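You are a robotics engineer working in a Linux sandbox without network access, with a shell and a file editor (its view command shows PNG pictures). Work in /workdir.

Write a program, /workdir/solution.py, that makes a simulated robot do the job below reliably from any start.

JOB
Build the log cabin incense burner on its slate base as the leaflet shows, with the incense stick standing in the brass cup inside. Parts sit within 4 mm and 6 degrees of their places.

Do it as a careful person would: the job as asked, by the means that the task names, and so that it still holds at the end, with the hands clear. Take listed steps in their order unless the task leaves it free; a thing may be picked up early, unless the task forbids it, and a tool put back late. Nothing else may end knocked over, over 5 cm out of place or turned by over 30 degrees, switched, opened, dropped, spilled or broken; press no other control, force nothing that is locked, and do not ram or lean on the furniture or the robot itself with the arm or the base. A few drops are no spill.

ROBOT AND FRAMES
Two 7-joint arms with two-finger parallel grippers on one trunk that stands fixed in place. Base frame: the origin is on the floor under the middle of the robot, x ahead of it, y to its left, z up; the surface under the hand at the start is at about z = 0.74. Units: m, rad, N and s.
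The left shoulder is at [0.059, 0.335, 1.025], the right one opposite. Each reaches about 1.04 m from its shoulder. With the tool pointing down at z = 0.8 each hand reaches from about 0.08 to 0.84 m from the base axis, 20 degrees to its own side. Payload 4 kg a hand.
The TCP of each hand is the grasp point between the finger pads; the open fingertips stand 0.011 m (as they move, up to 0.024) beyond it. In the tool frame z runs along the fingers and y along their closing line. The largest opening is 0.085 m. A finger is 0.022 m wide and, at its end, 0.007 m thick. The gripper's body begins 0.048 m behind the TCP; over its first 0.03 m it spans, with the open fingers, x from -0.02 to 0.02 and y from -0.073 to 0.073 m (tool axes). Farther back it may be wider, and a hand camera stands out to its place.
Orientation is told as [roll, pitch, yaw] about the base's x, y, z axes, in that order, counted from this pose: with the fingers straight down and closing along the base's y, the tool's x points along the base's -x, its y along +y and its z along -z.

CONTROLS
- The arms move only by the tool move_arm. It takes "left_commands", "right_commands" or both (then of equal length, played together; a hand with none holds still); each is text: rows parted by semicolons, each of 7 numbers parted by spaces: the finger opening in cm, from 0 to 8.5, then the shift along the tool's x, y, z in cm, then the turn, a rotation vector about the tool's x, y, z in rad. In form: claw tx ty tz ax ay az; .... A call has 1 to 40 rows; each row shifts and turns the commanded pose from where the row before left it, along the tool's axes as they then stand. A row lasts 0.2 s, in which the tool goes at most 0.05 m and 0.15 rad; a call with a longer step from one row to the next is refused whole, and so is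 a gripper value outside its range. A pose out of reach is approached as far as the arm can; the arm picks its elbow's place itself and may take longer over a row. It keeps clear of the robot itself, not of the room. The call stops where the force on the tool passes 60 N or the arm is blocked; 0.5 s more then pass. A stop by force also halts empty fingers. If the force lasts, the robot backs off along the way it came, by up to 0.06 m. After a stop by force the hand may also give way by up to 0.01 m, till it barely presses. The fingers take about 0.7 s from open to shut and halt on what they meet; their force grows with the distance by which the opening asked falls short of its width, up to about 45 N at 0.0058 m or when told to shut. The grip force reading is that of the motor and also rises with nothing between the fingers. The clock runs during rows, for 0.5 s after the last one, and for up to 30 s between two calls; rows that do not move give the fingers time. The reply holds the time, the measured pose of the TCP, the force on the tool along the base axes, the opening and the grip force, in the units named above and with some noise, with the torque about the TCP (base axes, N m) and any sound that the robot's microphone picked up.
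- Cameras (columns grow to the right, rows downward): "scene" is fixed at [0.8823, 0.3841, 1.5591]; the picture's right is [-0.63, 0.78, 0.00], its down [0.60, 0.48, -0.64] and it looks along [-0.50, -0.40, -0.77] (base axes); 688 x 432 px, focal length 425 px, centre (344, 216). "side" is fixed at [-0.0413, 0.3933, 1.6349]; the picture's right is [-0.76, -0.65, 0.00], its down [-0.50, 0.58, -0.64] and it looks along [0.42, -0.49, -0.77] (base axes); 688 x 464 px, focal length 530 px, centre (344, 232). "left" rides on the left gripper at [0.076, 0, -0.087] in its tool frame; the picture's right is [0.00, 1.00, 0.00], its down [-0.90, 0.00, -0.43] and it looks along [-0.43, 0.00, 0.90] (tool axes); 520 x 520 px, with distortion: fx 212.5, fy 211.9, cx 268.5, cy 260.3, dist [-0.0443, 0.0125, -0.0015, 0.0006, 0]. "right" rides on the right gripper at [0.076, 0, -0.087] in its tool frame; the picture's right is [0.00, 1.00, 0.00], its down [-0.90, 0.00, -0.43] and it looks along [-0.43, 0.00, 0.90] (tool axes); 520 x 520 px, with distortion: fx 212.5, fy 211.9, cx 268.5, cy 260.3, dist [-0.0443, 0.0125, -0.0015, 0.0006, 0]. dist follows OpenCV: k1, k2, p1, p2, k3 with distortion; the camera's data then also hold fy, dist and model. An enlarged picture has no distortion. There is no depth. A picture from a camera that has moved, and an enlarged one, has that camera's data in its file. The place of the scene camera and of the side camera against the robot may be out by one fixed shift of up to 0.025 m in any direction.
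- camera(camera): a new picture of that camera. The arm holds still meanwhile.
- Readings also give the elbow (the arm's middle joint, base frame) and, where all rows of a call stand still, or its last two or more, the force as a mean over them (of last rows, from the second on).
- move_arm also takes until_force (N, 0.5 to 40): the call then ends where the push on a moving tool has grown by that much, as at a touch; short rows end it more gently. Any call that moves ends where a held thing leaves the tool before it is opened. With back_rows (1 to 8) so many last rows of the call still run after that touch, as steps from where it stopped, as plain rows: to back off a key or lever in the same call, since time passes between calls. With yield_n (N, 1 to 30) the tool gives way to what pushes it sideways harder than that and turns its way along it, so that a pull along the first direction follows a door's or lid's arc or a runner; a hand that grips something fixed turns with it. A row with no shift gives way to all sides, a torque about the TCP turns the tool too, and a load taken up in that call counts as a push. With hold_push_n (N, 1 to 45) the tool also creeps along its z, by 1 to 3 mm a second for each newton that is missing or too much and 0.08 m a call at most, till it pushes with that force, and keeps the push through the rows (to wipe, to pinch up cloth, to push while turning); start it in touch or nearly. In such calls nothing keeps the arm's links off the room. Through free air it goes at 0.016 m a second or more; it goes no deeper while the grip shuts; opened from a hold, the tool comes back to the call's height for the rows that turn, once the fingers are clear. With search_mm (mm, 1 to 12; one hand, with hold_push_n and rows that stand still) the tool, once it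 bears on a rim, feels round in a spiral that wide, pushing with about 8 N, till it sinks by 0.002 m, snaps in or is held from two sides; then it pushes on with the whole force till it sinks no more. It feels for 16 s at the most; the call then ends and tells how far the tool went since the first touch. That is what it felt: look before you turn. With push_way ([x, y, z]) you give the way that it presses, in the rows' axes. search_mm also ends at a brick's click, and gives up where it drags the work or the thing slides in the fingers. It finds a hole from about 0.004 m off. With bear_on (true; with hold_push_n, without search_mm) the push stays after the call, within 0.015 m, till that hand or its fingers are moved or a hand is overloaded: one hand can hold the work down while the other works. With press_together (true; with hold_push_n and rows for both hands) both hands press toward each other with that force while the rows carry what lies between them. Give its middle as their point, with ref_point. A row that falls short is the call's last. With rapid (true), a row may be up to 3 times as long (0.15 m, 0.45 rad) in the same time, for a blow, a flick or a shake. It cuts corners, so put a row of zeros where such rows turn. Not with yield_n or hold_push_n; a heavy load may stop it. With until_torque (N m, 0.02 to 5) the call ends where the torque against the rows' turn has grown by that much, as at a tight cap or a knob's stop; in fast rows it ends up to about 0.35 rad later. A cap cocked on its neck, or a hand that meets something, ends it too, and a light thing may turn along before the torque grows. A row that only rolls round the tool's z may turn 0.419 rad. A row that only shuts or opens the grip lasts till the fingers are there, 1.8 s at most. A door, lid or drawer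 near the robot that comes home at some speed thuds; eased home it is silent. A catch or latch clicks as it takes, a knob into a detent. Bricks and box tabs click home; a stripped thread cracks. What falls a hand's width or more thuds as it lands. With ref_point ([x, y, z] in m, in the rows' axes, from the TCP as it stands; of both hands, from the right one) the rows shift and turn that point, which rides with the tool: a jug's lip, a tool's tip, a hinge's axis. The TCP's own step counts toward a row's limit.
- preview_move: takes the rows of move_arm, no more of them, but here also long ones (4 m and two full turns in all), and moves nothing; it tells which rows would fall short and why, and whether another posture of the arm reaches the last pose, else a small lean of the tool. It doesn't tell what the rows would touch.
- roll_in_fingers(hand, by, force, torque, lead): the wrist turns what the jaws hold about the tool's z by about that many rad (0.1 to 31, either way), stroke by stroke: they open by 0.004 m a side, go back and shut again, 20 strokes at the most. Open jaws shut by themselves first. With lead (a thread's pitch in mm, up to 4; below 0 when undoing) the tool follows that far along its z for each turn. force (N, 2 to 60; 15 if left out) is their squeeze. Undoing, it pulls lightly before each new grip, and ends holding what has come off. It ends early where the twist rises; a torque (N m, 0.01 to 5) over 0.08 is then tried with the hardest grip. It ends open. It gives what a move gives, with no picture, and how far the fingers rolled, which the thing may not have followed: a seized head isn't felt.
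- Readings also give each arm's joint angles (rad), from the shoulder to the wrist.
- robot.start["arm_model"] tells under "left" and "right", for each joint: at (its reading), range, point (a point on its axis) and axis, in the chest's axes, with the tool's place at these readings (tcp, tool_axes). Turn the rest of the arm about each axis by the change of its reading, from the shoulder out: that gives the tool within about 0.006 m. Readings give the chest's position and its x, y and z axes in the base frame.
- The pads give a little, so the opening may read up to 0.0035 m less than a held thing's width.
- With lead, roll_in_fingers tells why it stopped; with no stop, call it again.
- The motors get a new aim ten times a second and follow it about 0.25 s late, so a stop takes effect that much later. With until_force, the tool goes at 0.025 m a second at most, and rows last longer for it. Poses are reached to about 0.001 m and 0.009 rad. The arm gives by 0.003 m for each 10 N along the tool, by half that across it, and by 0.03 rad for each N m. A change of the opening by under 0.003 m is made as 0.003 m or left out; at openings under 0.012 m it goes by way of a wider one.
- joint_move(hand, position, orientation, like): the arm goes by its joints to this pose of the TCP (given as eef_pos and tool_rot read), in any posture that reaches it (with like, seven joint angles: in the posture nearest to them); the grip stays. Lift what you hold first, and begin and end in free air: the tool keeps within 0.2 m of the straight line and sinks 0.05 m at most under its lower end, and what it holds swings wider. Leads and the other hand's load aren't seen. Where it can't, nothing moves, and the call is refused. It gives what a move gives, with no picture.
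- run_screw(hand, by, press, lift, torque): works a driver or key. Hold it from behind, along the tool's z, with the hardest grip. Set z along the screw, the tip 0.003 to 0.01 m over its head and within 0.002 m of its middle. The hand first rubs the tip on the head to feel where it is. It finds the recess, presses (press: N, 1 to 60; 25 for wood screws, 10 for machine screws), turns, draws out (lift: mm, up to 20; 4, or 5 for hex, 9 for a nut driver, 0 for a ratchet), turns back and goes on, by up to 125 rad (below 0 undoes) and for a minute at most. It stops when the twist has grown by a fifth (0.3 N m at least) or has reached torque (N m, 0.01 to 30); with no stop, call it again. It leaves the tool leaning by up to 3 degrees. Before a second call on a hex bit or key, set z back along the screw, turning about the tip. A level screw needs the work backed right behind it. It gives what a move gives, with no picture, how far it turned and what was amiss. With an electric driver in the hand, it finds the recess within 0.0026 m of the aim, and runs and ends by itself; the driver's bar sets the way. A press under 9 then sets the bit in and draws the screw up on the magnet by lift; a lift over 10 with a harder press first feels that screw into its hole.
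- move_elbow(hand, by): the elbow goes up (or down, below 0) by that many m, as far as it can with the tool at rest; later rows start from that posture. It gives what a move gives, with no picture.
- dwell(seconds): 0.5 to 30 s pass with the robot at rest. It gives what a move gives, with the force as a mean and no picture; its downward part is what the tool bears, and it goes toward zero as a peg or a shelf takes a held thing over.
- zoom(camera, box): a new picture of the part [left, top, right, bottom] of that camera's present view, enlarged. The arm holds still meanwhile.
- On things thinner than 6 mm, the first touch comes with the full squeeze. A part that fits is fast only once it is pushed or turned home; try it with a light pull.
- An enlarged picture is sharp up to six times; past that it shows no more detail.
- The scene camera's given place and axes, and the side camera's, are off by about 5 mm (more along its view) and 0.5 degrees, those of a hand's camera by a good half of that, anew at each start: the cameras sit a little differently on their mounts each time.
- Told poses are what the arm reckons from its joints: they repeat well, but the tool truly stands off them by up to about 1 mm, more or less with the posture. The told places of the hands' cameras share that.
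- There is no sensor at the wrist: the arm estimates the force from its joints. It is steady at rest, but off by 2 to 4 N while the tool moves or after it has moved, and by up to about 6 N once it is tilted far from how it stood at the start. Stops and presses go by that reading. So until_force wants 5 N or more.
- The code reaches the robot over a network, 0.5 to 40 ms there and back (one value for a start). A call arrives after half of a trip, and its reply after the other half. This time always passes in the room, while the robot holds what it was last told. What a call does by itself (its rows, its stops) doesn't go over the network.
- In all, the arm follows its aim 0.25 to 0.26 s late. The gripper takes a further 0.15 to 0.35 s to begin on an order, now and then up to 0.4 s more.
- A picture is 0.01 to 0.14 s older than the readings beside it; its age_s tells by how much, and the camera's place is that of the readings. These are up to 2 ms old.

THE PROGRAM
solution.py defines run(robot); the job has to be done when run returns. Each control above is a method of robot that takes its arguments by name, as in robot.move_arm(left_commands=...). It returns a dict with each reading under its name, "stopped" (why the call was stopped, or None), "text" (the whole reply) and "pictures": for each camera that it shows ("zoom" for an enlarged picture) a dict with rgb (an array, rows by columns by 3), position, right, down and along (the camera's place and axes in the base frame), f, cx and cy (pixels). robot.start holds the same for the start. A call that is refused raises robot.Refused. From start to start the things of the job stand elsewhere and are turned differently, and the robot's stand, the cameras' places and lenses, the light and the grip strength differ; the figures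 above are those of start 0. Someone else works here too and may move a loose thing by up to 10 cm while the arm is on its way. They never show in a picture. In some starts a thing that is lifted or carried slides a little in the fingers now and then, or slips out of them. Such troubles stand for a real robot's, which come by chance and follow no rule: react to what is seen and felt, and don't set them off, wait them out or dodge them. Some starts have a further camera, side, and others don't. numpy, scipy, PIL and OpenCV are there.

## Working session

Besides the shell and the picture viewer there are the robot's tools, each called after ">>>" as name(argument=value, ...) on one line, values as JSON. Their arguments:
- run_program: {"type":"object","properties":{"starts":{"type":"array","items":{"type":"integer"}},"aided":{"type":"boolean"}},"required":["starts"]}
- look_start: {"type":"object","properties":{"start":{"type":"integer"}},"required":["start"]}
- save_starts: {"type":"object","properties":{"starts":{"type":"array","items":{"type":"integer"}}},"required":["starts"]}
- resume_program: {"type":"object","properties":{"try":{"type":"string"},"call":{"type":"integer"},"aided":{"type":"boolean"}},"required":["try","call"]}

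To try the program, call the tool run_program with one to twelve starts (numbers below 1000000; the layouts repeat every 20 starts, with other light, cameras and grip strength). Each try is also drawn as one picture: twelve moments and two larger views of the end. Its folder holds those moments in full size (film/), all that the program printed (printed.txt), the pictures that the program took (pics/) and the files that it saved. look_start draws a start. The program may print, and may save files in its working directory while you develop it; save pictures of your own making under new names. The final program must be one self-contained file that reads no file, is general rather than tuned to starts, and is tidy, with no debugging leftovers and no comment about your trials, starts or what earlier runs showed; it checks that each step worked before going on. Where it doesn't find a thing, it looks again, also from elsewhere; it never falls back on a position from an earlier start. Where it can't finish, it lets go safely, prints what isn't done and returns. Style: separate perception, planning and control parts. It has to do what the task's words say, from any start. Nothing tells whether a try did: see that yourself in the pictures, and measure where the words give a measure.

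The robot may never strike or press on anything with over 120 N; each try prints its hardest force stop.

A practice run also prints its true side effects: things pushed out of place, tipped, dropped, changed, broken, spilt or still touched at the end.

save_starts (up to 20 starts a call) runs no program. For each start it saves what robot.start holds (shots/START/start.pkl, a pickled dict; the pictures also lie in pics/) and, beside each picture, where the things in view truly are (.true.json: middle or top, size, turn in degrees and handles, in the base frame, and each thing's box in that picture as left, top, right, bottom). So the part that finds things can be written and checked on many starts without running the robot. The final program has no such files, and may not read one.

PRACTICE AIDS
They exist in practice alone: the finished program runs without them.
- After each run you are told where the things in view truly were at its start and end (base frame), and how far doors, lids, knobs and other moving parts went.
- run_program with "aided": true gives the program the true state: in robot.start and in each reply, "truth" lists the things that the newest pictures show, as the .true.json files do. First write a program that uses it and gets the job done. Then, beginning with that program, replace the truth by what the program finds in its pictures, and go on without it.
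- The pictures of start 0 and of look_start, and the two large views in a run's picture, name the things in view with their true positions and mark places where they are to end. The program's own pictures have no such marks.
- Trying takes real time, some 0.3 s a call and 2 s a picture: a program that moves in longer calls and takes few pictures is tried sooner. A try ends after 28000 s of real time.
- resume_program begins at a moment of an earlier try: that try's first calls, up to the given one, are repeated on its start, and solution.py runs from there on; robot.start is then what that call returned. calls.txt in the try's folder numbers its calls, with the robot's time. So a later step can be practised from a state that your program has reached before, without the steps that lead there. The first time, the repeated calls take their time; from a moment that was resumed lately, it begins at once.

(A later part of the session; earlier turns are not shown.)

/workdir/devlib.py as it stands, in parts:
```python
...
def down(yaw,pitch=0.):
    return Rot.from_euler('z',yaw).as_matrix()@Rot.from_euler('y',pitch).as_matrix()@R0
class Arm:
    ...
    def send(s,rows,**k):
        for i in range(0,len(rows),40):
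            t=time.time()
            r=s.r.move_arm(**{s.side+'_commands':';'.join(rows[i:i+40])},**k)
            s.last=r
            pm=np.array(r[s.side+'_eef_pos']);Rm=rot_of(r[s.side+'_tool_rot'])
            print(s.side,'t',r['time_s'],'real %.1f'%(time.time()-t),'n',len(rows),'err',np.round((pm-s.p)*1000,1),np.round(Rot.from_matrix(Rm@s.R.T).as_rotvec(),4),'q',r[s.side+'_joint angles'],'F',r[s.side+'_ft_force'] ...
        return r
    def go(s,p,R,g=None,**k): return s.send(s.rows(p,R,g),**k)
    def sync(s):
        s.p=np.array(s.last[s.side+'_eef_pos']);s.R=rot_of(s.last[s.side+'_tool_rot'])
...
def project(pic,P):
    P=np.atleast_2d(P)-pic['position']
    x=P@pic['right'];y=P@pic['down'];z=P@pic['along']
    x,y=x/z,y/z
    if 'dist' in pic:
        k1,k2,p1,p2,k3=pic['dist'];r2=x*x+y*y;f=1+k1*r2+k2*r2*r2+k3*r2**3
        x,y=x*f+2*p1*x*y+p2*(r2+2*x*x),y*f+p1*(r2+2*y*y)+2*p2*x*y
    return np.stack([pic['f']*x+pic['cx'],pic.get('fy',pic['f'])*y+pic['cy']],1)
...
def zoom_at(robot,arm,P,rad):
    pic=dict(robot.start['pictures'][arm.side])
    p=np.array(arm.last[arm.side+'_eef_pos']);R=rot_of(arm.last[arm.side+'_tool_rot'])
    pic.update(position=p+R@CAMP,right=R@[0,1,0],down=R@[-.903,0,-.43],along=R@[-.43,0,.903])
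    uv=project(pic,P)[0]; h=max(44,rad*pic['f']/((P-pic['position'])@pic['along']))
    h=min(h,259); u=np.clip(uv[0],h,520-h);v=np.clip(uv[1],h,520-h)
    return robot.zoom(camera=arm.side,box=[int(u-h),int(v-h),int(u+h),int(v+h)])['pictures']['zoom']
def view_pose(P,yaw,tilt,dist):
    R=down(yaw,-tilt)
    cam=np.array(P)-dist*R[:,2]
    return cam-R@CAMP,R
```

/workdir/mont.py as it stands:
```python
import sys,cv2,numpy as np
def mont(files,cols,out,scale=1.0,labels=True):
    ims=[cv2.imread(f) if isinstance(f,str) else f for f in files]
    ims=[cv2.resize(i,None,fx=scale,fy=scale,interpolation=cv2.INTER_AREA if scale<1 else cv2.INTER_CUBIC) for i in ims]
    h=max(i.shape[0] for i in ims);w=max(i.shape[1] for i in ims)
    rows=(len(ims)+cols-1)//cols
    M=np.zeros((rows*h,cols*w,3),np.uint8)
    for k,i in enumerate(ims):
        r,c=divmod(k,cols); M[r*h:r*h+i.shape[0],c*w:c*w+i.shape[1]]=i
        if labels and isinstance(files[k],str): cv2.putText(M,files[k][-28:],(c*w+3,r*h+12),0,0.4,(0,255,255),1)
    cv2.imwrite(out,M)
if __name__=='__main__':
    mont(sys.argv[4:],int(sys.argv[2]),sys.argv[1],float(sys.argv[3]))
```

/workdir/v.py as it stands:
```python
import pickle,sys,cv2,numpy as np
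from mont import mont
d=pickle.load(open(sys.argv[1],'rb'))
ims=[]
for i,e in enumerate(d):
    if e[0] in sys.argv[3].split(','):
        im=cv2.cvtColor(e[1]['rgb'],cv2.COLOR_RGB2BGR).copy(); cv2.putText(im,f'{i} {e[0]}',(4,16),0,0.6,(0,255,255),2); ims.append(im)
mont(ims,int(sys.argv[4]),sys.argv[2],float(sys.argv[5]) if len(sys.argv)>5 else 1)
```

View /workdir/m1.png

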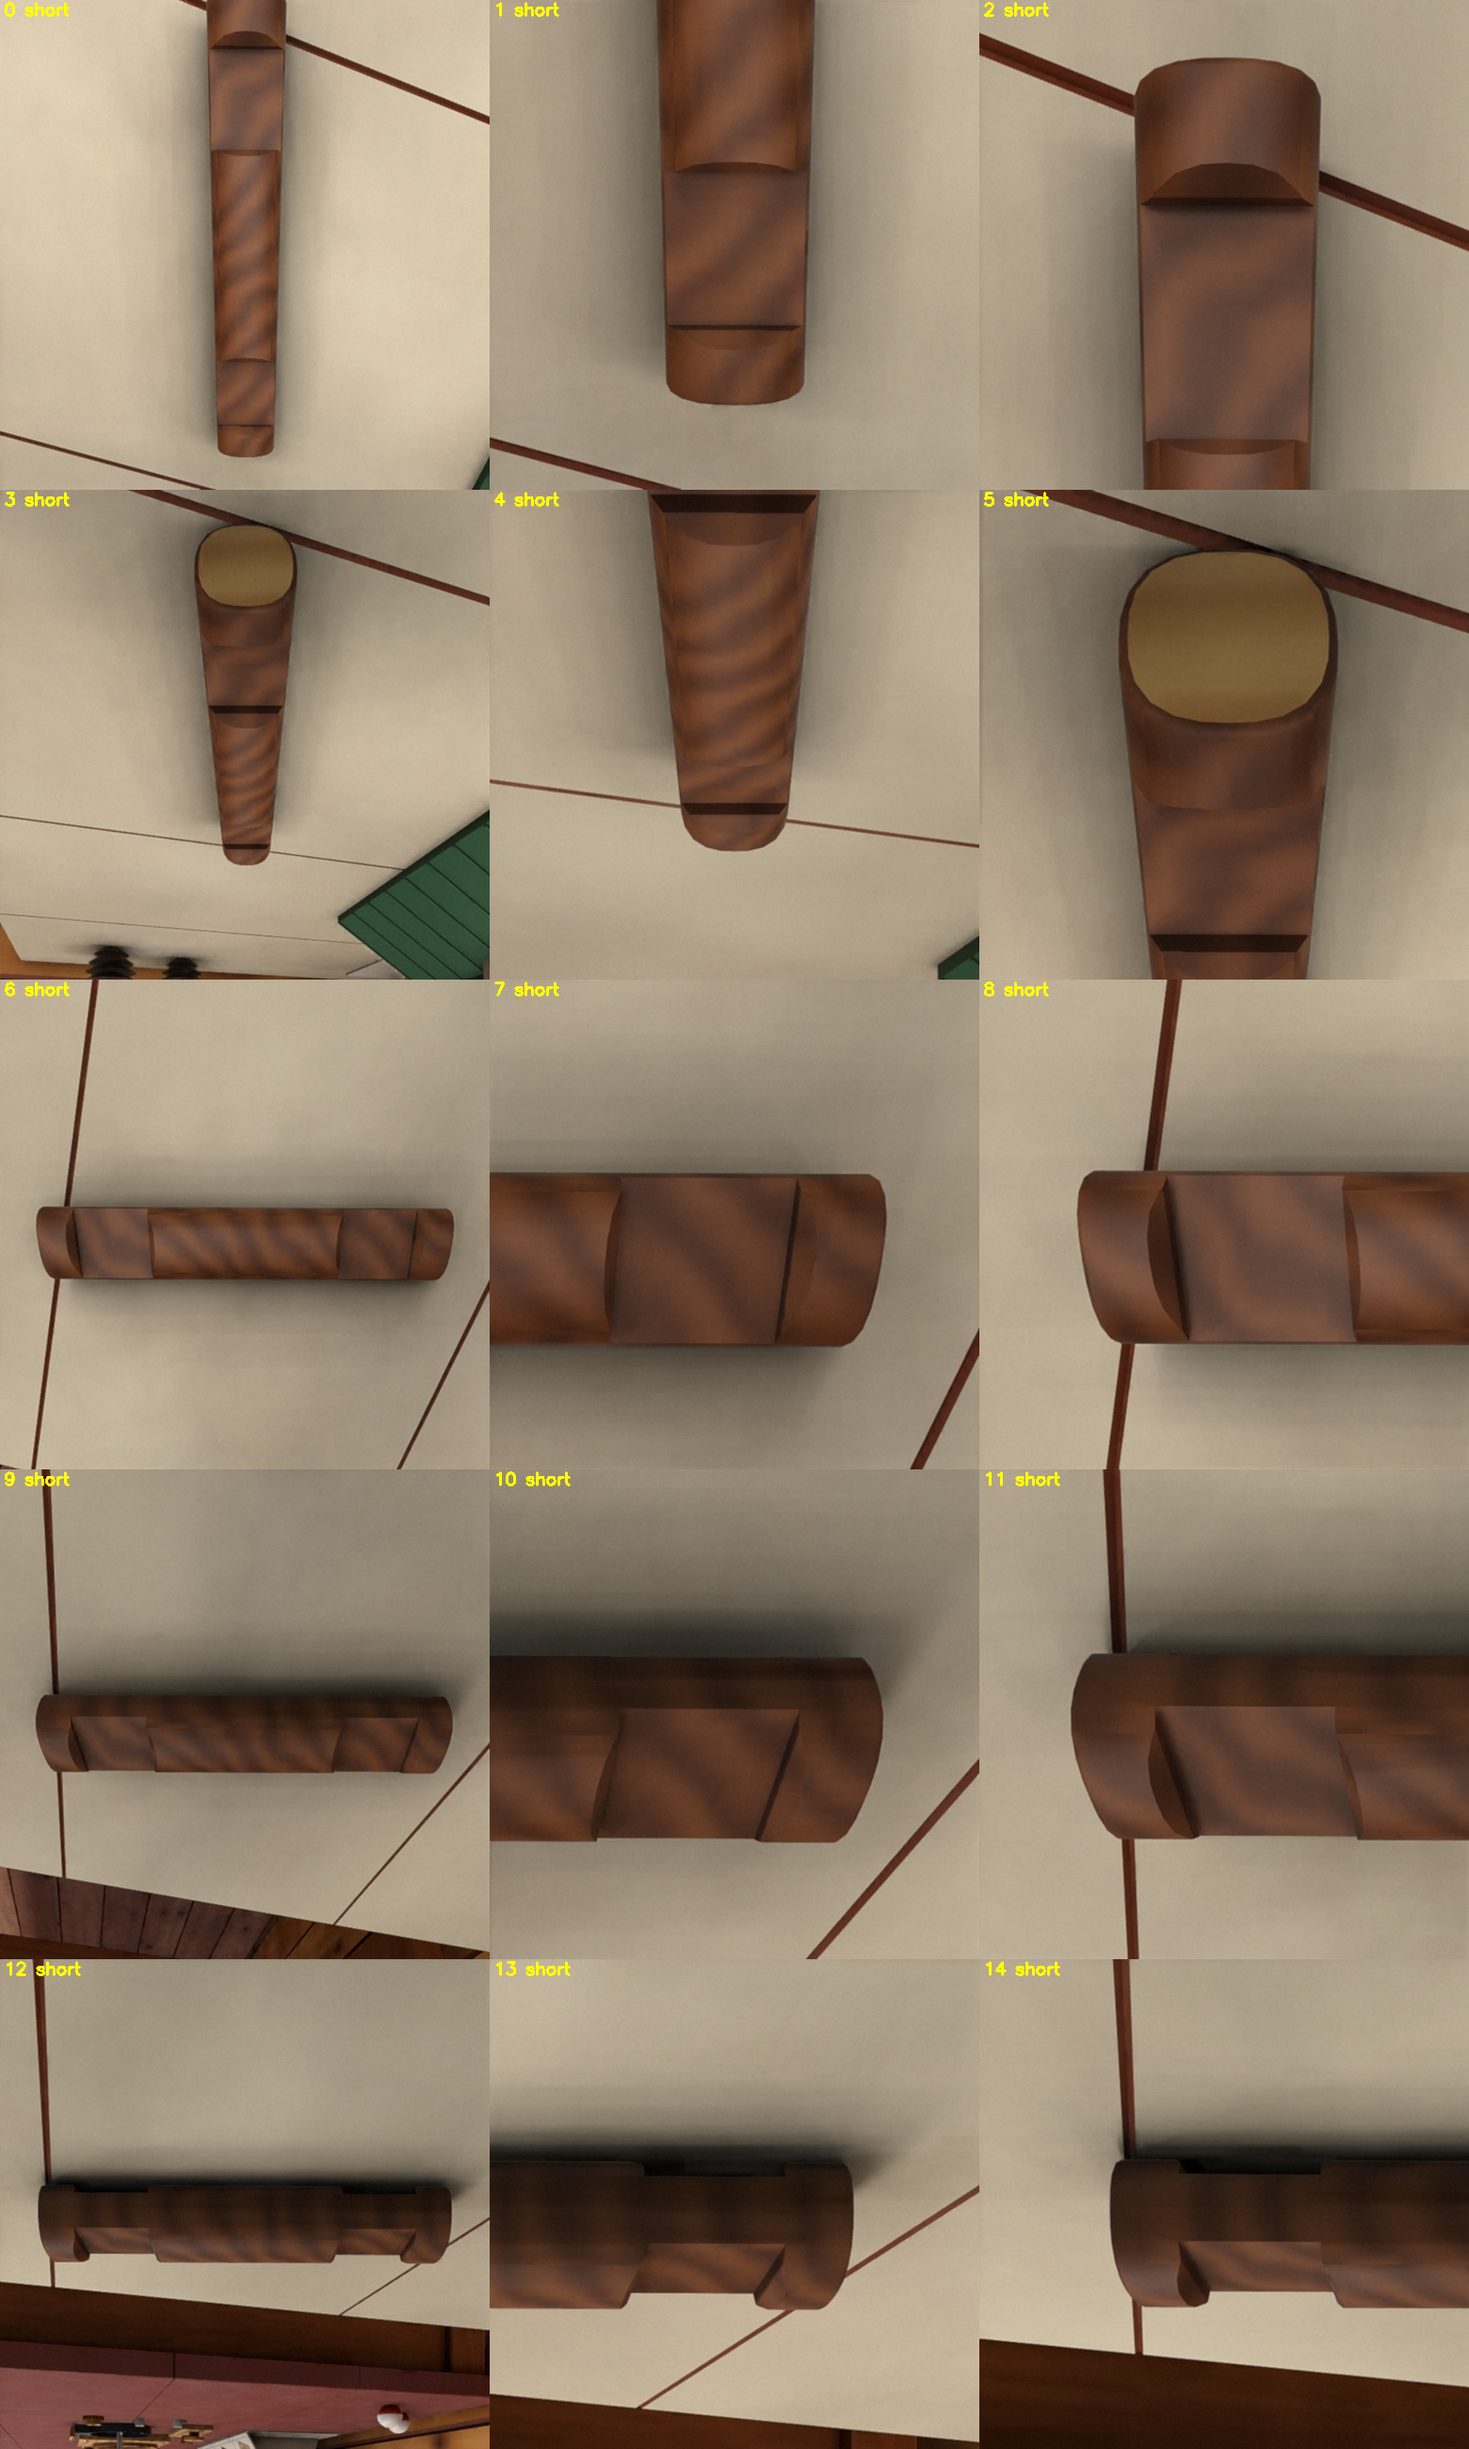

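View /workdir/m2.png

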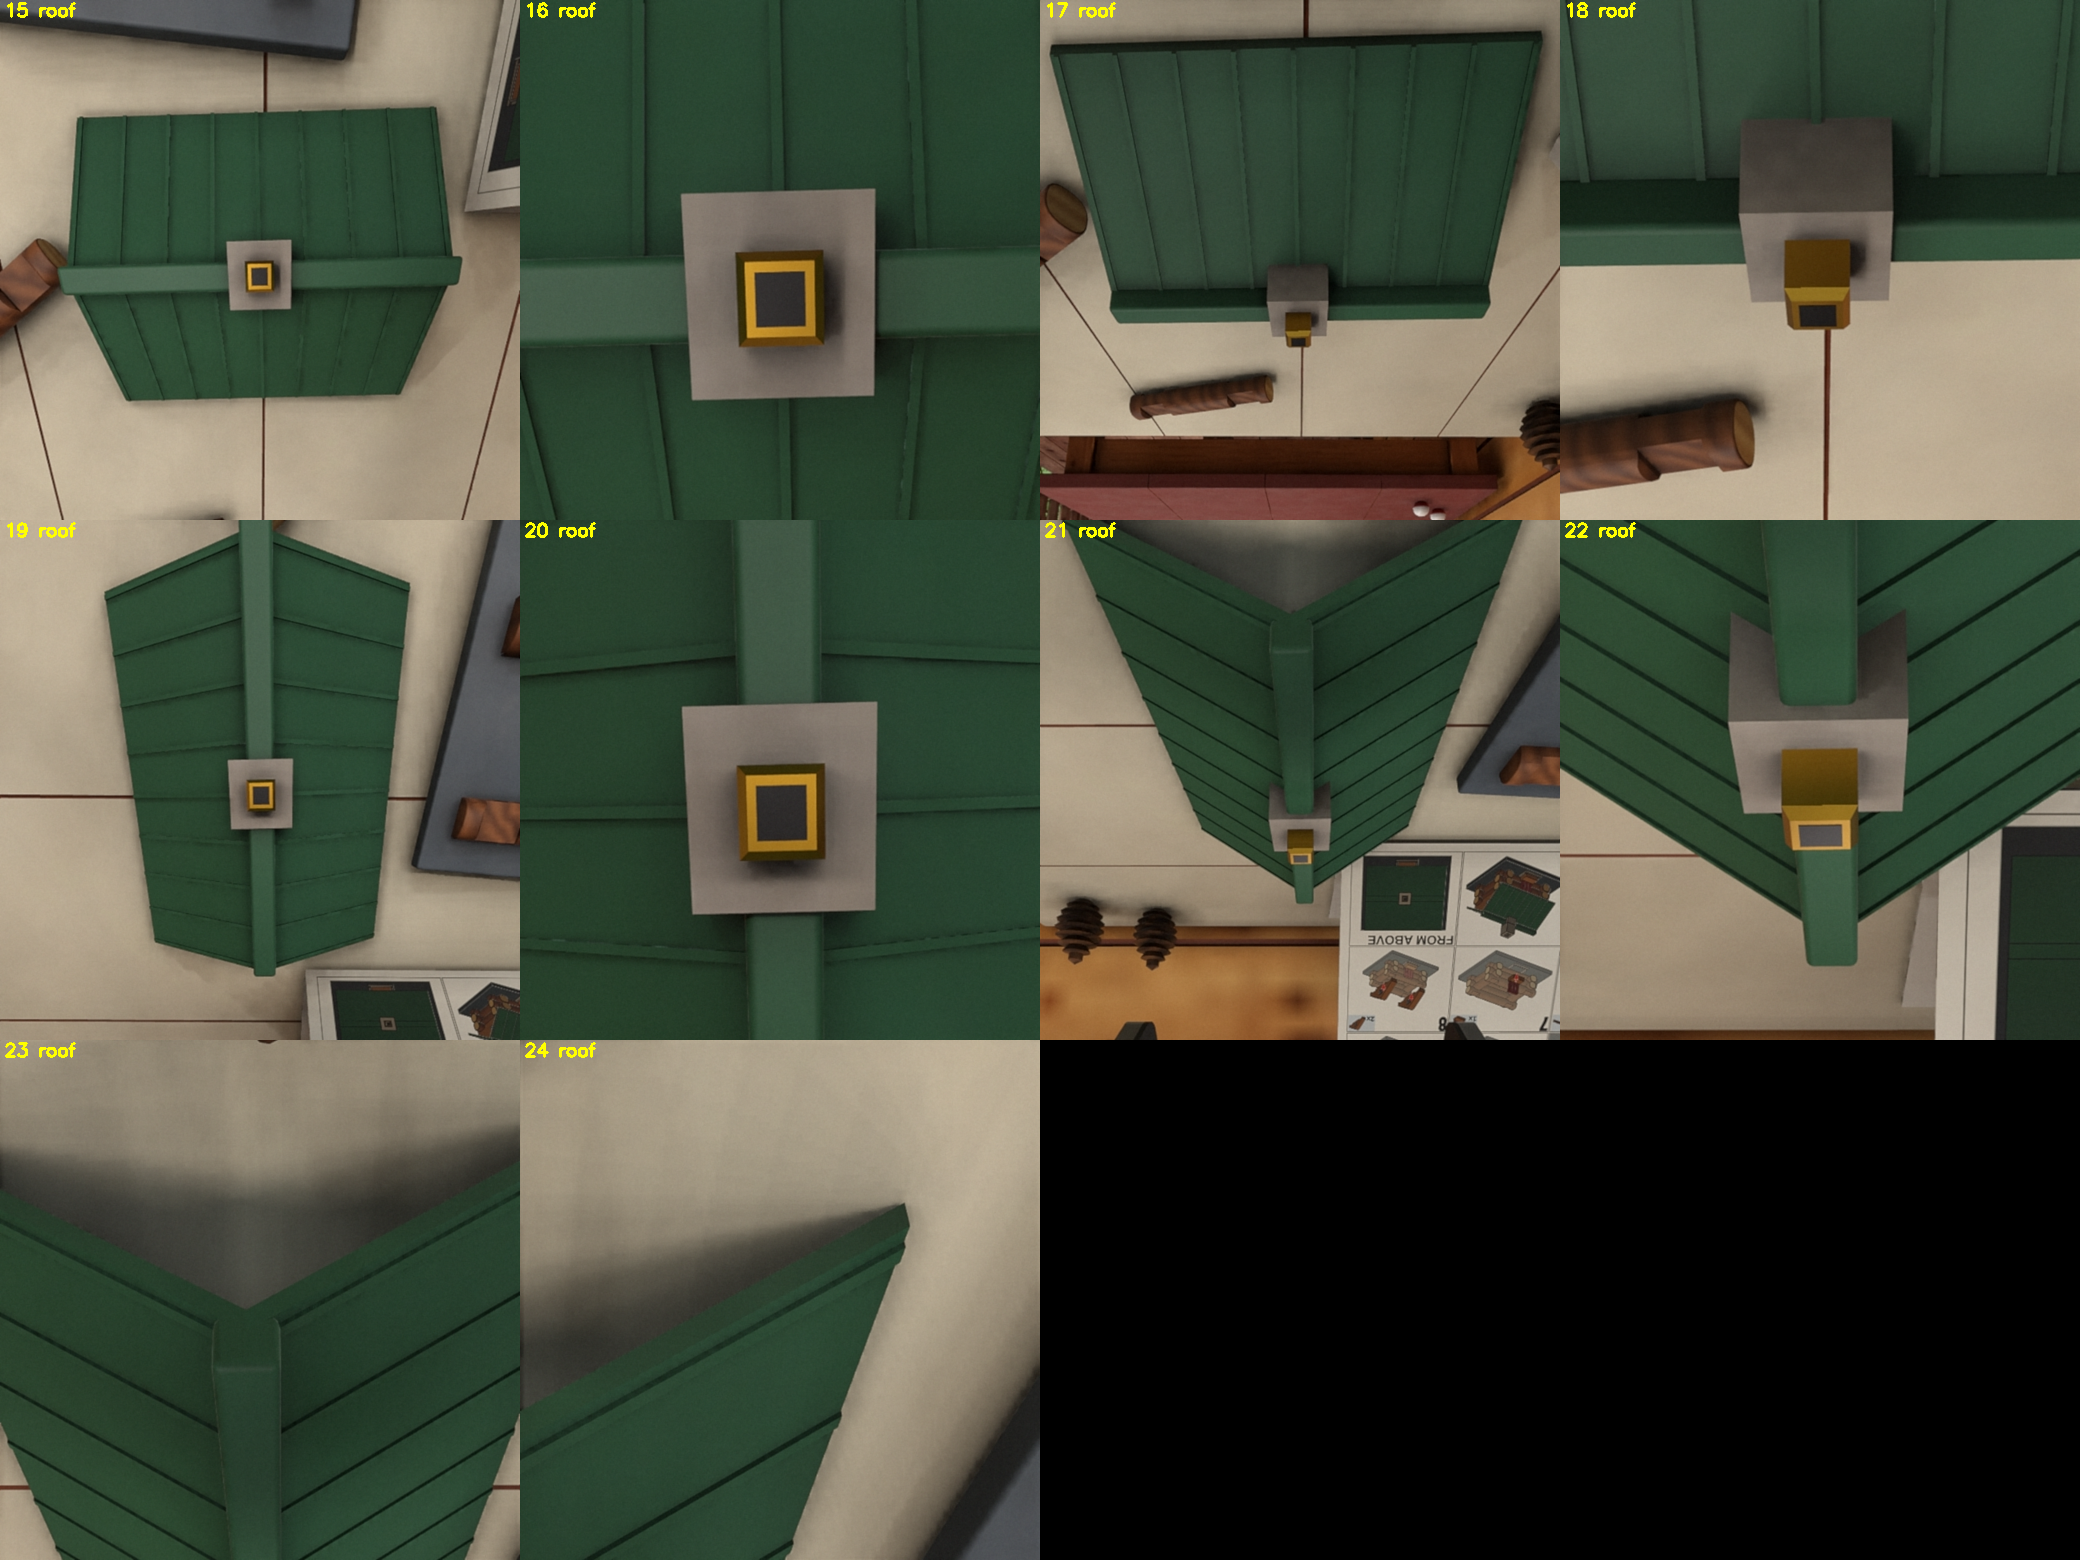

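```bash
cd /workdir; python3 v.py close0.pkl m1.png base 5 0.7; python3 v.py close0.pkl m2.png stick,chim,door 4 0.8
```

```text
(no output)
```

View /workdir/m1.png

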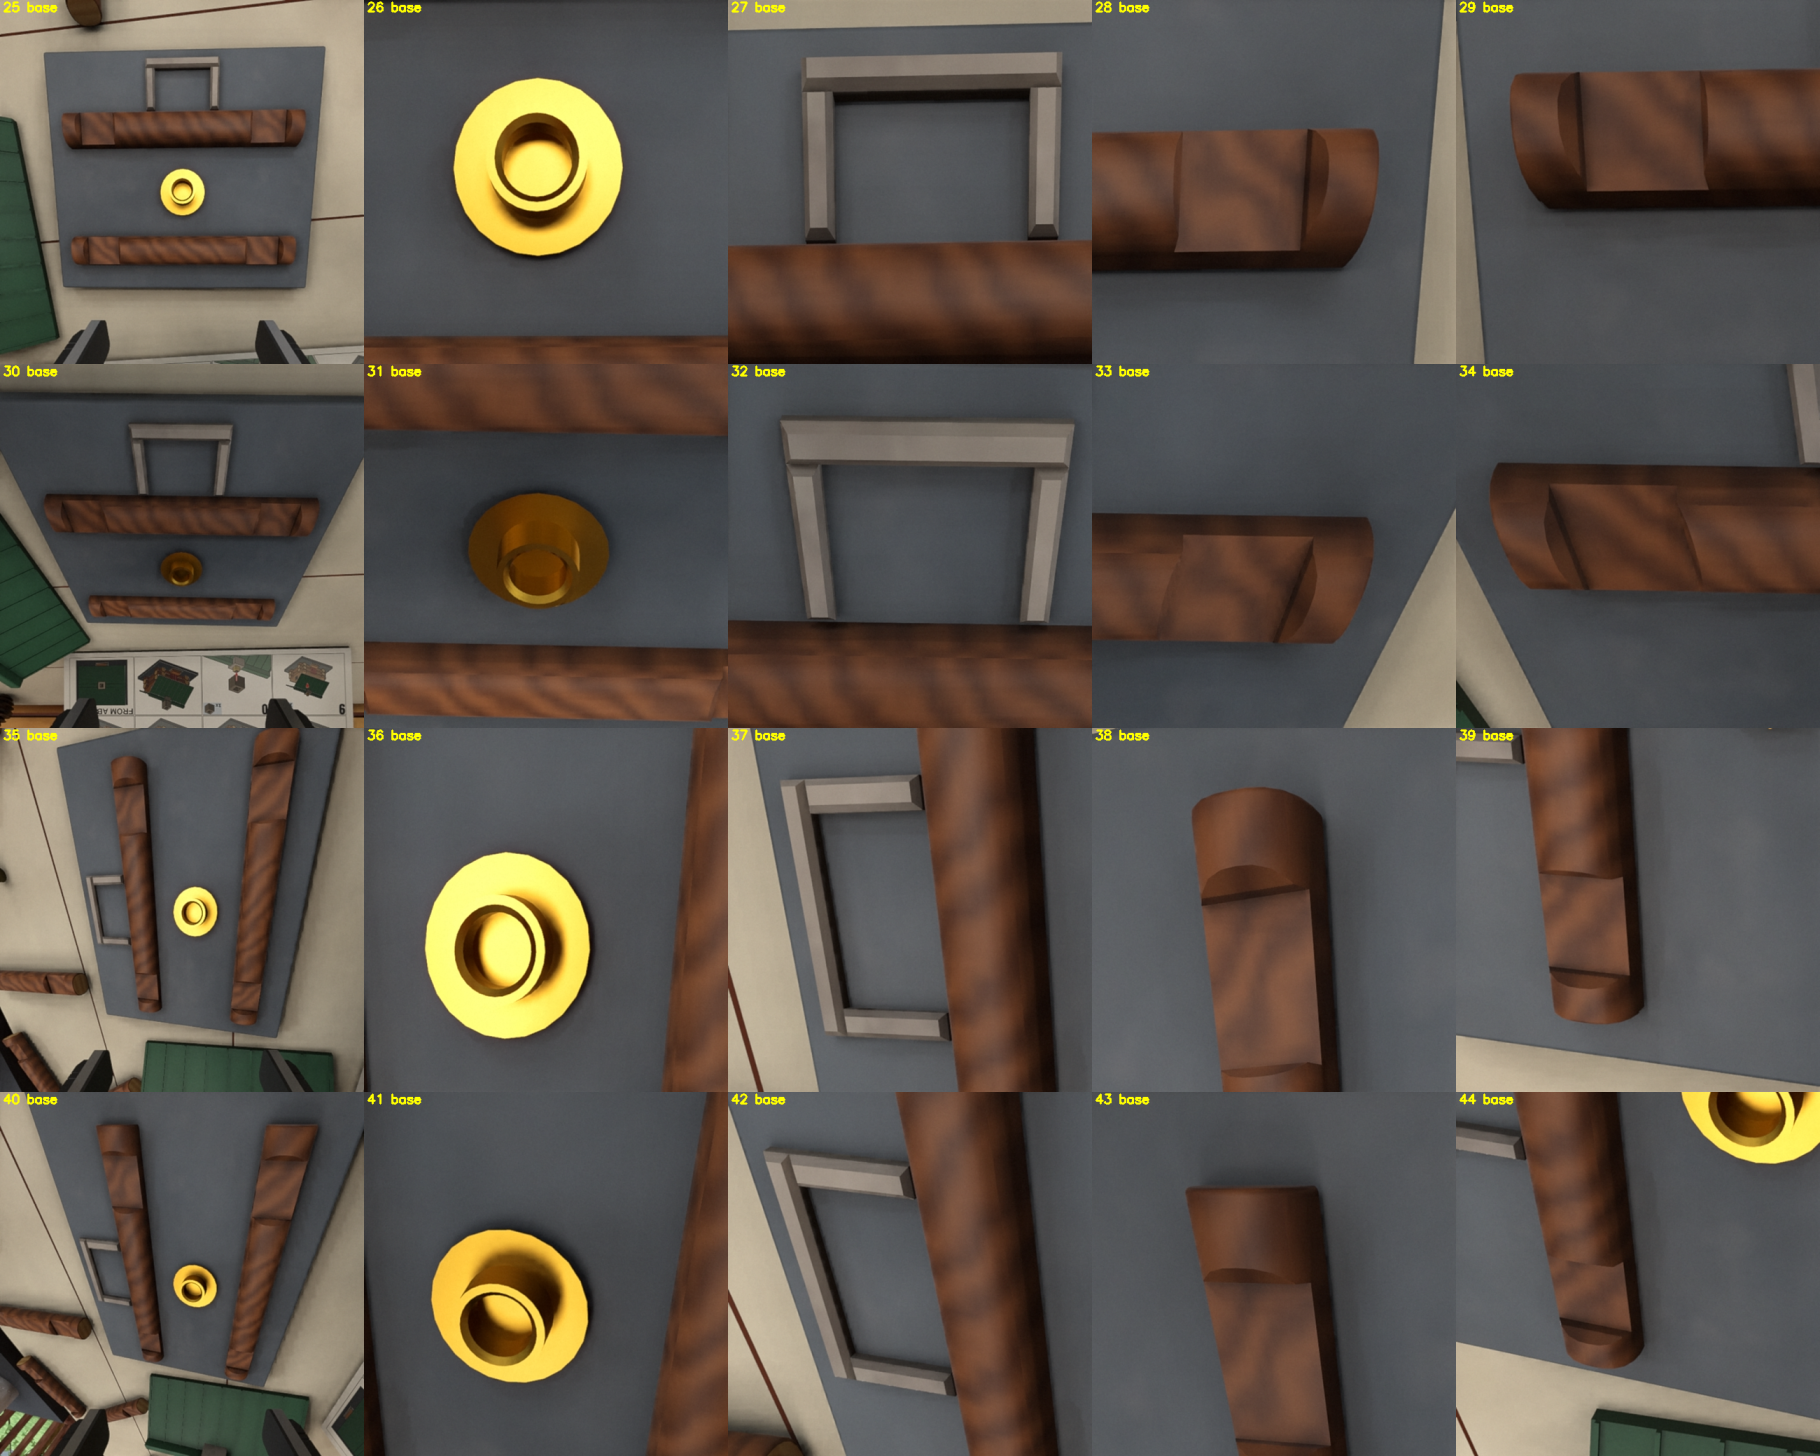

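View /workdir/m2.png

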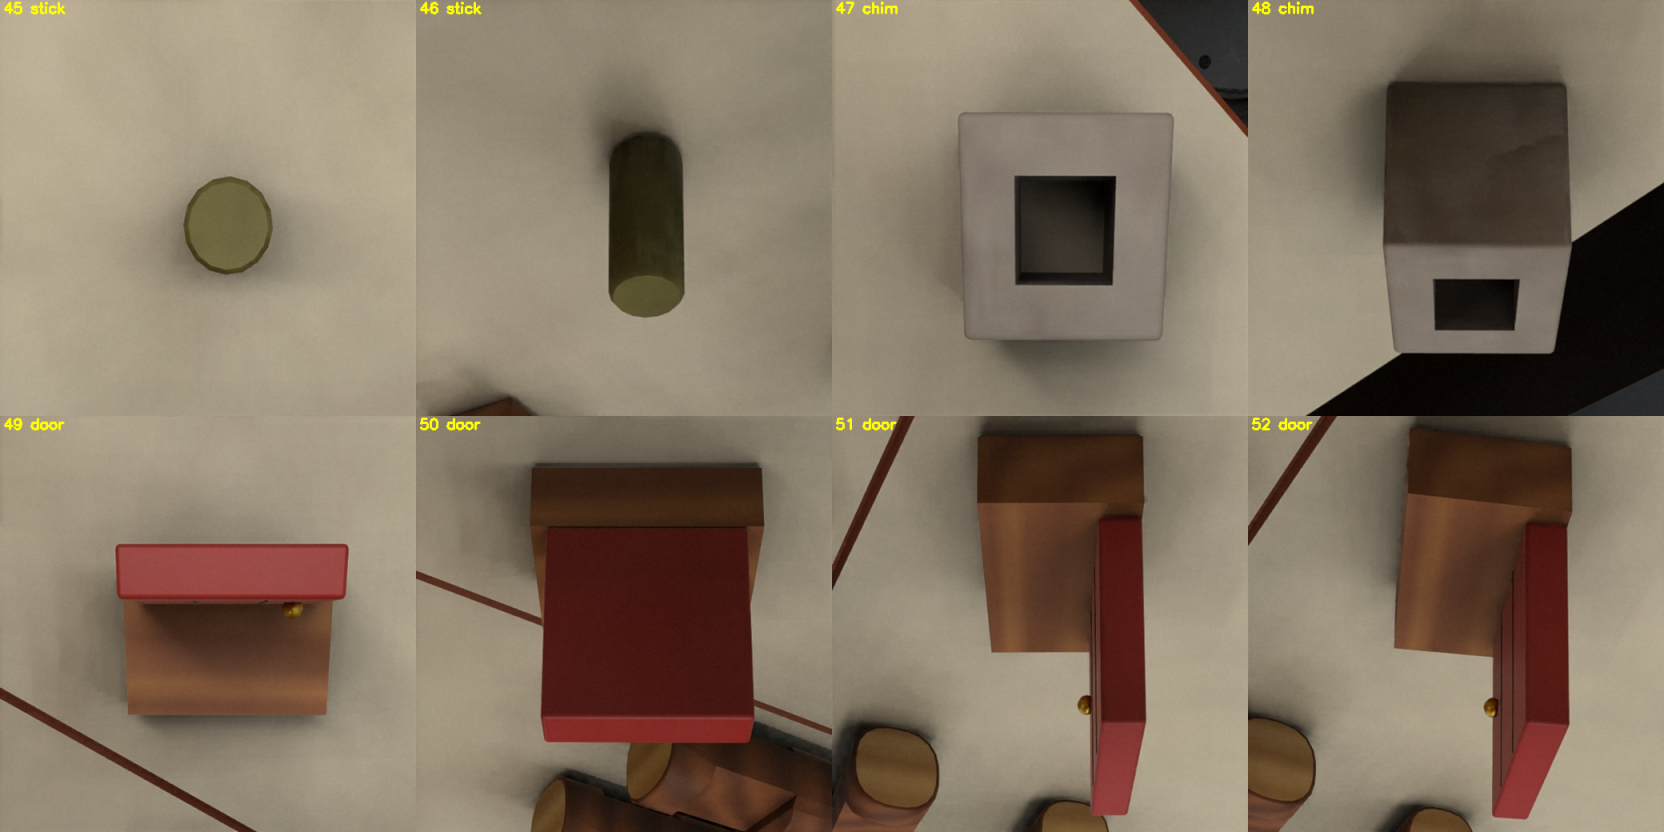

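```bash
cd /workdir; python3 - <<'E'
s=open('devlib.py').read()
s=s.replace("        return r\n    def go","        if np.linalg.norm(pm-s.p)>0.005 or np.linalg.norm(Rm-s.R)>0.03:\n            print('SHORT',[l for l in r['text'].split('\\n') if not l.startswith(('left_','right_','chest','time'))]); s.sync()\n        return r\n    def go")
open('devlib.py','w').write(s)
E
cat > body.py <<'E'
def run(robot):
    R=Arm(robot,'right');L=Arm(robot,'left')
    out=[]
    def snap(arm,name,P,zs):
        arm.last=robot.dwell(seconds=0.5)
        for off,rad in zs:
            z=zoom_at(robot,arm,np.array(P)+off,rad); out.append((name,z,arm.last[arm.side+'_eef_pos'],arm.last[arm.side+'_tool_rot']))
    def look(arm,name,P,yaw,tilt,dist,zs):
        p,Rt=view_pose(P,np.radians(yaw),np.radians(tilt),dist)
        arm.go(p,Rt); snap(arm,name,P,zs)
    o=np.zeros(3)
    for c in ('8.5 -45 0 20 0 0 0','8.5 0 0 0 0 0 2;8.5 0 0 0 0 0 2','8.5 0 -45 0 0 0 0','8.5 -10 0 20 0 0 0;8.5 -23 8 4 0 0 0;8.5 -2 0 0 0 0 0;8.5 -2 0 0 0 0 0;8.5 20 0 0 0 0 0','8.5 0 -85 0 0 0 0'):
        r=robot.preview_move(left_commands=c); print(c,'->',r['text'])
    P=[0.614,0.242,0.772]; zs=[(o,0.085),(np.array([0.012,0.05,-0.015]),0.03),(np.array([-0.012,-0.05,-0.015]),0.03)]
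    look(L,'gable',P,77,0,0.2,zs)
    look(L,'gable',P,77,45,0.22,zs[:1])
    look(L,'gable',P,167,0,0.2,zs[:1])
    p=np.array([0.70,0.28,0.86]); L.go(p-[0.076,0,0],down(np.radians(167))); snap(L,'gable',P,zs)
    L.go([0.5,0.25,0.95],down(np.radians(90)))
    P=[0.535,0.234,0.772]; zs=[(o,0.085),(np.array([-0.005,0.05,-0.015]),0.03),(np.array([0.005,-0.05,-0.015]),0.03)]
    look(L,'gable',P,5,0,0.2,zs[:1])
    look(L,'gable',P,5,45,0.25,zs[:1])
    look(L,'gable',P,35,62,0.22,zs)
    P=[0.272,0.312,0.753]; zs=[(o,0.11),(np.array([-0.014,0.07,0]),0.03),(np.array([0.014,-0.07,0]),0.03)]
    look(L,'long',P,11,0,0.2,zs)
    look(L,'long',P,101,0,0.2,zs)
    # fingers of the right hand seen by the left camera
    P=np.array([0.42,-0.08,0.93])
    R.go(P,down(np.radians(-90)),g=8.5)
    look(L,'fing',P+[0,0,0.04],-90+360-180-180+180,0,0.2,[]) if False else None
    L.go([0.45,0.3,1.0],down(0))
    pickle.dump(out,open('close.pkl','wb'))
    for g in (8.5,4.0,2.6,1.4,0):
        r=R.send(['%.1f 0 0 0 0 0 0'%g]*3); R.g=g
        z=robot.zoom(camera='right',box=[140,230,400,490])['pictures']['zoom']; out.append(('own',z,r['right_eef_pos'],r['right_tool_rot'],r['right_finger_gap']))
        sc=robot.start['pictures']['scene']; uv=project(sc,P+[0,0,0.06])[0]
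        z=robot.zoom(camera='scene',box=[int(uv[0]-80),int(uv[1]-55),int(uv[0]+80),int(uv[1]+55)])['pictures']['zoom']; out.append(('fing',z,r['right_eef_pos'],r['right_tool_rot'],r['right_finger_gap']))
    pickle.dump(out,open('close.pkl','wb'))
E
cat devlib.py body.py > solution.py
cat > lay.py <<'E'
import json,glob,numpy as np,cv2,pickle
from mont import mont
ims=[]
for i in range(20):
    seen={}
    for f in sorted(glob.glob(f'shots/{i}/pics/*.true.json')):
        for t in json.load(open(f))['things']: seen[(t['name'],tuple(t['centre']))]=t
    im=np.full((360,520,3),255,np.uint8)
    px=lambda x,y:(int(260-y*360),int(380-x*360+20))
    for s in (0.335,-0.335): cv2.circle(im,px(0.059,s),int(0.725*360),(200,200,200),1)
    for t in seen.values():
        a=np.radians(t['yaw']);c,s=np.cos(a),np.sin(a);l,w=t['size'][0]/2,t['size'][1]/2
        pts=[px(t['centre'][0]+c*u-s*v,t['centre'][1]+s*u+c*v) for u,v in((l,w),(l,-w),(-l,-w),(-l,w))]
        col={'slate base':(120,80,50),'cabin roof':(0,140,0),'cabin gable':(0,140,255),'cabin doorway':(0,0,220),'incense stick':(0,160,160),'stone chimney':(100,100,100),'log cabin leaflet':(200,0,200)}.get(t['name'],(20,50,110))
        cv2.polylines(im,[np.array(pts)],True,col,1,cv2.LINE_AA)
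    st=pickle.load(open(f'shots/{i}/start.pkl','rb'))
    cv2.putText(im,f"{i} n={len(seen)} z={min(t['foot_top_z'][0] for t in seen.values())} L{st['left_eef_pos']} R{st['right_eef_pos']}",(3,354),0,0.33,(0,0,0),1)
    cv2.rectangle(im,(0,0),(519,359),(0,0,0),1); ims.append(im)
mont(ims,4,'m1.png')
E
python3 lay.py
```

```text
(no output)
```

>>> run_program(starts=[0])

```text
start 0: the program ran to its end; ended at 49 s after 60 calls; force stops 0; side effects: none; picture: runs/006_start0/film.png
truly, at the start (base frame, m): slate base middle [0.531, -0.054, 0.754], turned -95.0 degrees; incense stick middle [0.321, -0.001, 0.755], turned 43.0 degrees; short notched log middle [0.254, -0.284, 0.753], turned -74.0 degrees; long notched log middle [0.272, 0.312, 0.753], turned -79.0 degrees; short notched log middle [0.376, -0.32, 0.753], turned 35.0 degrees; long notched log middle [0.35, 0.298, 0.753], turned -84.0 degrees; short notched log middle [0.468, -0.514, 0.753], turned 17.0 degrees; long notched log middle [0.414, 0.238, 0.753], turned -91.0 degrees; short notched log middle [0.319, -0.121, 0.753], turned -2.0 degrees; long notched log middle [0.463, 0.228, 0.753], turned -93.0 degrees; cabin gable middle [0.535, 0.234, 0.772], turned -85.0 degrees; cabin gable middle [0.614, 0.242, 0.772], turned -103.0 degrees; cabin doorway middle [0.359, 0.109, 0.768], turned 119.0 degrees; cabin roof middle [0.572, -0.286, 0.786], turned -178.0 degrees; stone chimney middle [0.249, 0.051, 0.757], turned 133.0 degrees; log cabin leaflet middle [0.799, -0.04, 0.873], turned -90.0 degrees
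truly, at the end (base frame, m): slate base middle [0.531, -0.054, 0.754], turned -95.0 degrees; incense stick middle [0.321, -0.001, 0.755], turned 43.0 degrees; short notched log middle [0.254, -0.284, 0.753], turned -74.0 degrees; long notched log middle [0.272, 0.312, 0.753], turned -79.0 degrees; short notched log middle [0.376, -0.32, 0.753], turned 35.0 degrees; long notched log middle [0.35, 0.298, 0.753], turned -84.0 degrees; short notched log middle [0.468, -0.514, 0.753], turned 17.0 degrees; long notched log middle [0.414, 0.238, 0.753], turned -91.0 degrees; short notched log middle [0.319, -0.121, 0.753], turned -2.0 degrees; long notched log middle [0.463, 0.228, 0.753], turned -93.0 degrees; cabin gable middle [0.535, 0.234, 0.772], turned -85.0 degrees; cabin gable middle [0.614, 0.242, 0.772], turned -103.0 degrees; cabin doorway middle [0.359, 0.109, 0.768], turned 119.0 degrees; cabin roof middle [0.572, -0.286, 0.786], turned -178.0 degrees; stone chimney middle [0.249, 0.051, 0.757], turned 133.0 degrees; log cabin leaflet middle [0.799, -0.04, 0.873], turned -90.0 degrees
9 real 3.1 n 13 err [-0.   0.5 -0.2] [-0.0039  0.0009  0.0013] q [0.267, 0.578, 0.195, 1.621, -0.136, 0.956, 0.201] F [0.2, 1.5, 0.7] gap 0.0852 0.0 None []
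left t 12.1 real 1.3 n 3 err [-0.7  0.8 -0.7] [-0.0023  0.0036  0.0033] q [0.183, 0.777, 0.185, 1.323, -0.152, 1.061, 0.25] F [-0.5, 1.3, 0.9] gap 0.0852 0.1 None []
left t 15.8 real 2.5 n 10 err [-0.4  0.8  0.6] [-0.002  -0.      0.0002] q [0.047, 0.426, -0.182, 1.646, 0.084, 1.077, 1.318] F [0.6, 1.6, 1.3] gap 0.0852 0.0 None []
left t 18.6 real 4.1 n 11 err [-0.1  0.5 -0.2] [-0.0025  0.0058  0.0017] q [-0.099, 0.787, -0.49, 1.306, 0.372, 1.143, 2.63] F [-2.7, 2.2, 2.5] gap 0.0852 0.1 None []
left t 22.6 real 2.7 n 6 err [-0.6  0.9  0.4] [-0.0017  0.0033  0.0023] q [0.393, 0.201, -0.175, 2.45, 1.92, 0.501, 0.705] F [0.2, 1.0, -0.7] gap 0.0852 0.0 None []
left t 25.2 real 2.0 n 5 err [-0.2  0.4  0.1] [-0.0006  0.0034  0.0048] q [0.906, 0.696, -0.148, 2.173, 1.396, 1.206, 0.293] F [0.9, 2.7, 0.6] gap 0.0852 0.0 None []
left t 29.4 real 3.5 n 9 err [-1.1 -0.   0.1] [-0.002  -0.0004  0.004 ] q [-0.731, 0.408, -0.939, 2.253, 0.515, 0.705, 2.374] F [0.1, 0.1, 1.4] gap 0.0852 0.1 None []
left t 33.5 real 3.7 n 12 err [-0.6  1.  -0.1] [-0.0016 -0.0023  0.0032] q [-0.834, 0.134, -0.592, 2.48, 0.14, 0.553, 1.504] F [-0.1, 1.2, 1.0] gap 0.0852 0.0 None []
right t 37.6 real 3.7 n 12 err [-0.7  0.1  0.2] [-0.005   0.001  -0.0022] q [0.209, 0.497, -0.586, 1.695, 0.312, 1.049, 0.67] F [-0.8, -0.4, -0.7] gap 0.0852 0.1 None []
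left t 40.7 real 3.7 n 13 err [ 0.   0.1 -0.1] [ 0.002  0.002 -0.   ] q [-0.646, 0.414, -1.011, 1.705, 0.37, 1.232, 2.688] F [-2.4, 1.6, 0.7] gap 0.0852 0.1 None []
right t 41.9 real 1.2 n 3 err [-0.6  0.1  0.2] [-0.003   0.002   0.0018] q [0.206, 0.497, -0.588, 1.695, 0.312, 1.047, 0.675] F [-0.7, 1.2, -0.6] gap 0.0852 0.0 None []
right t 43.7 real 2.4 n 3 err [-0.6  0.   0.3] [-0.003   0.002   0.0018] q [0.206, 0.497, -0.588, 1.695, 0.312, 1.047, 0.675] F [-0.7, 1.2, -0.6] gap 0.0405 0.2 None []
right t 45.3 real 1.5 n 3 err [-0.6  0.1  0.3] [-0.003   0.002   0.0018] q [0.206, 0.497, -0.588, 1.695, 0.312, 1.047, 0.675] F [-0.7, 1.2, -0.6] gap 0.0264 0.0 None []
right t 46.9 real 2.3 n 3 err [-0.6  0.1  0.3] [-0.003   0.002   0.0018] q [0.206, 0.497, -0.588, 1.695, 0.312, 1.047, 0.675] F [-0.7, 1.2, -0.5] gap 0.0144 0.1 None []
right t 48.5 real 1.7 n 3 err [-0.6  0.1  0.3] [-0.003   0.002   0.0018] q [0.206, 0.497, -0.588, 1.695, 0.312, 1.047, 0.675] F [-0.7, 1.2, -0.5] gap 0.0 32.8 None []
```

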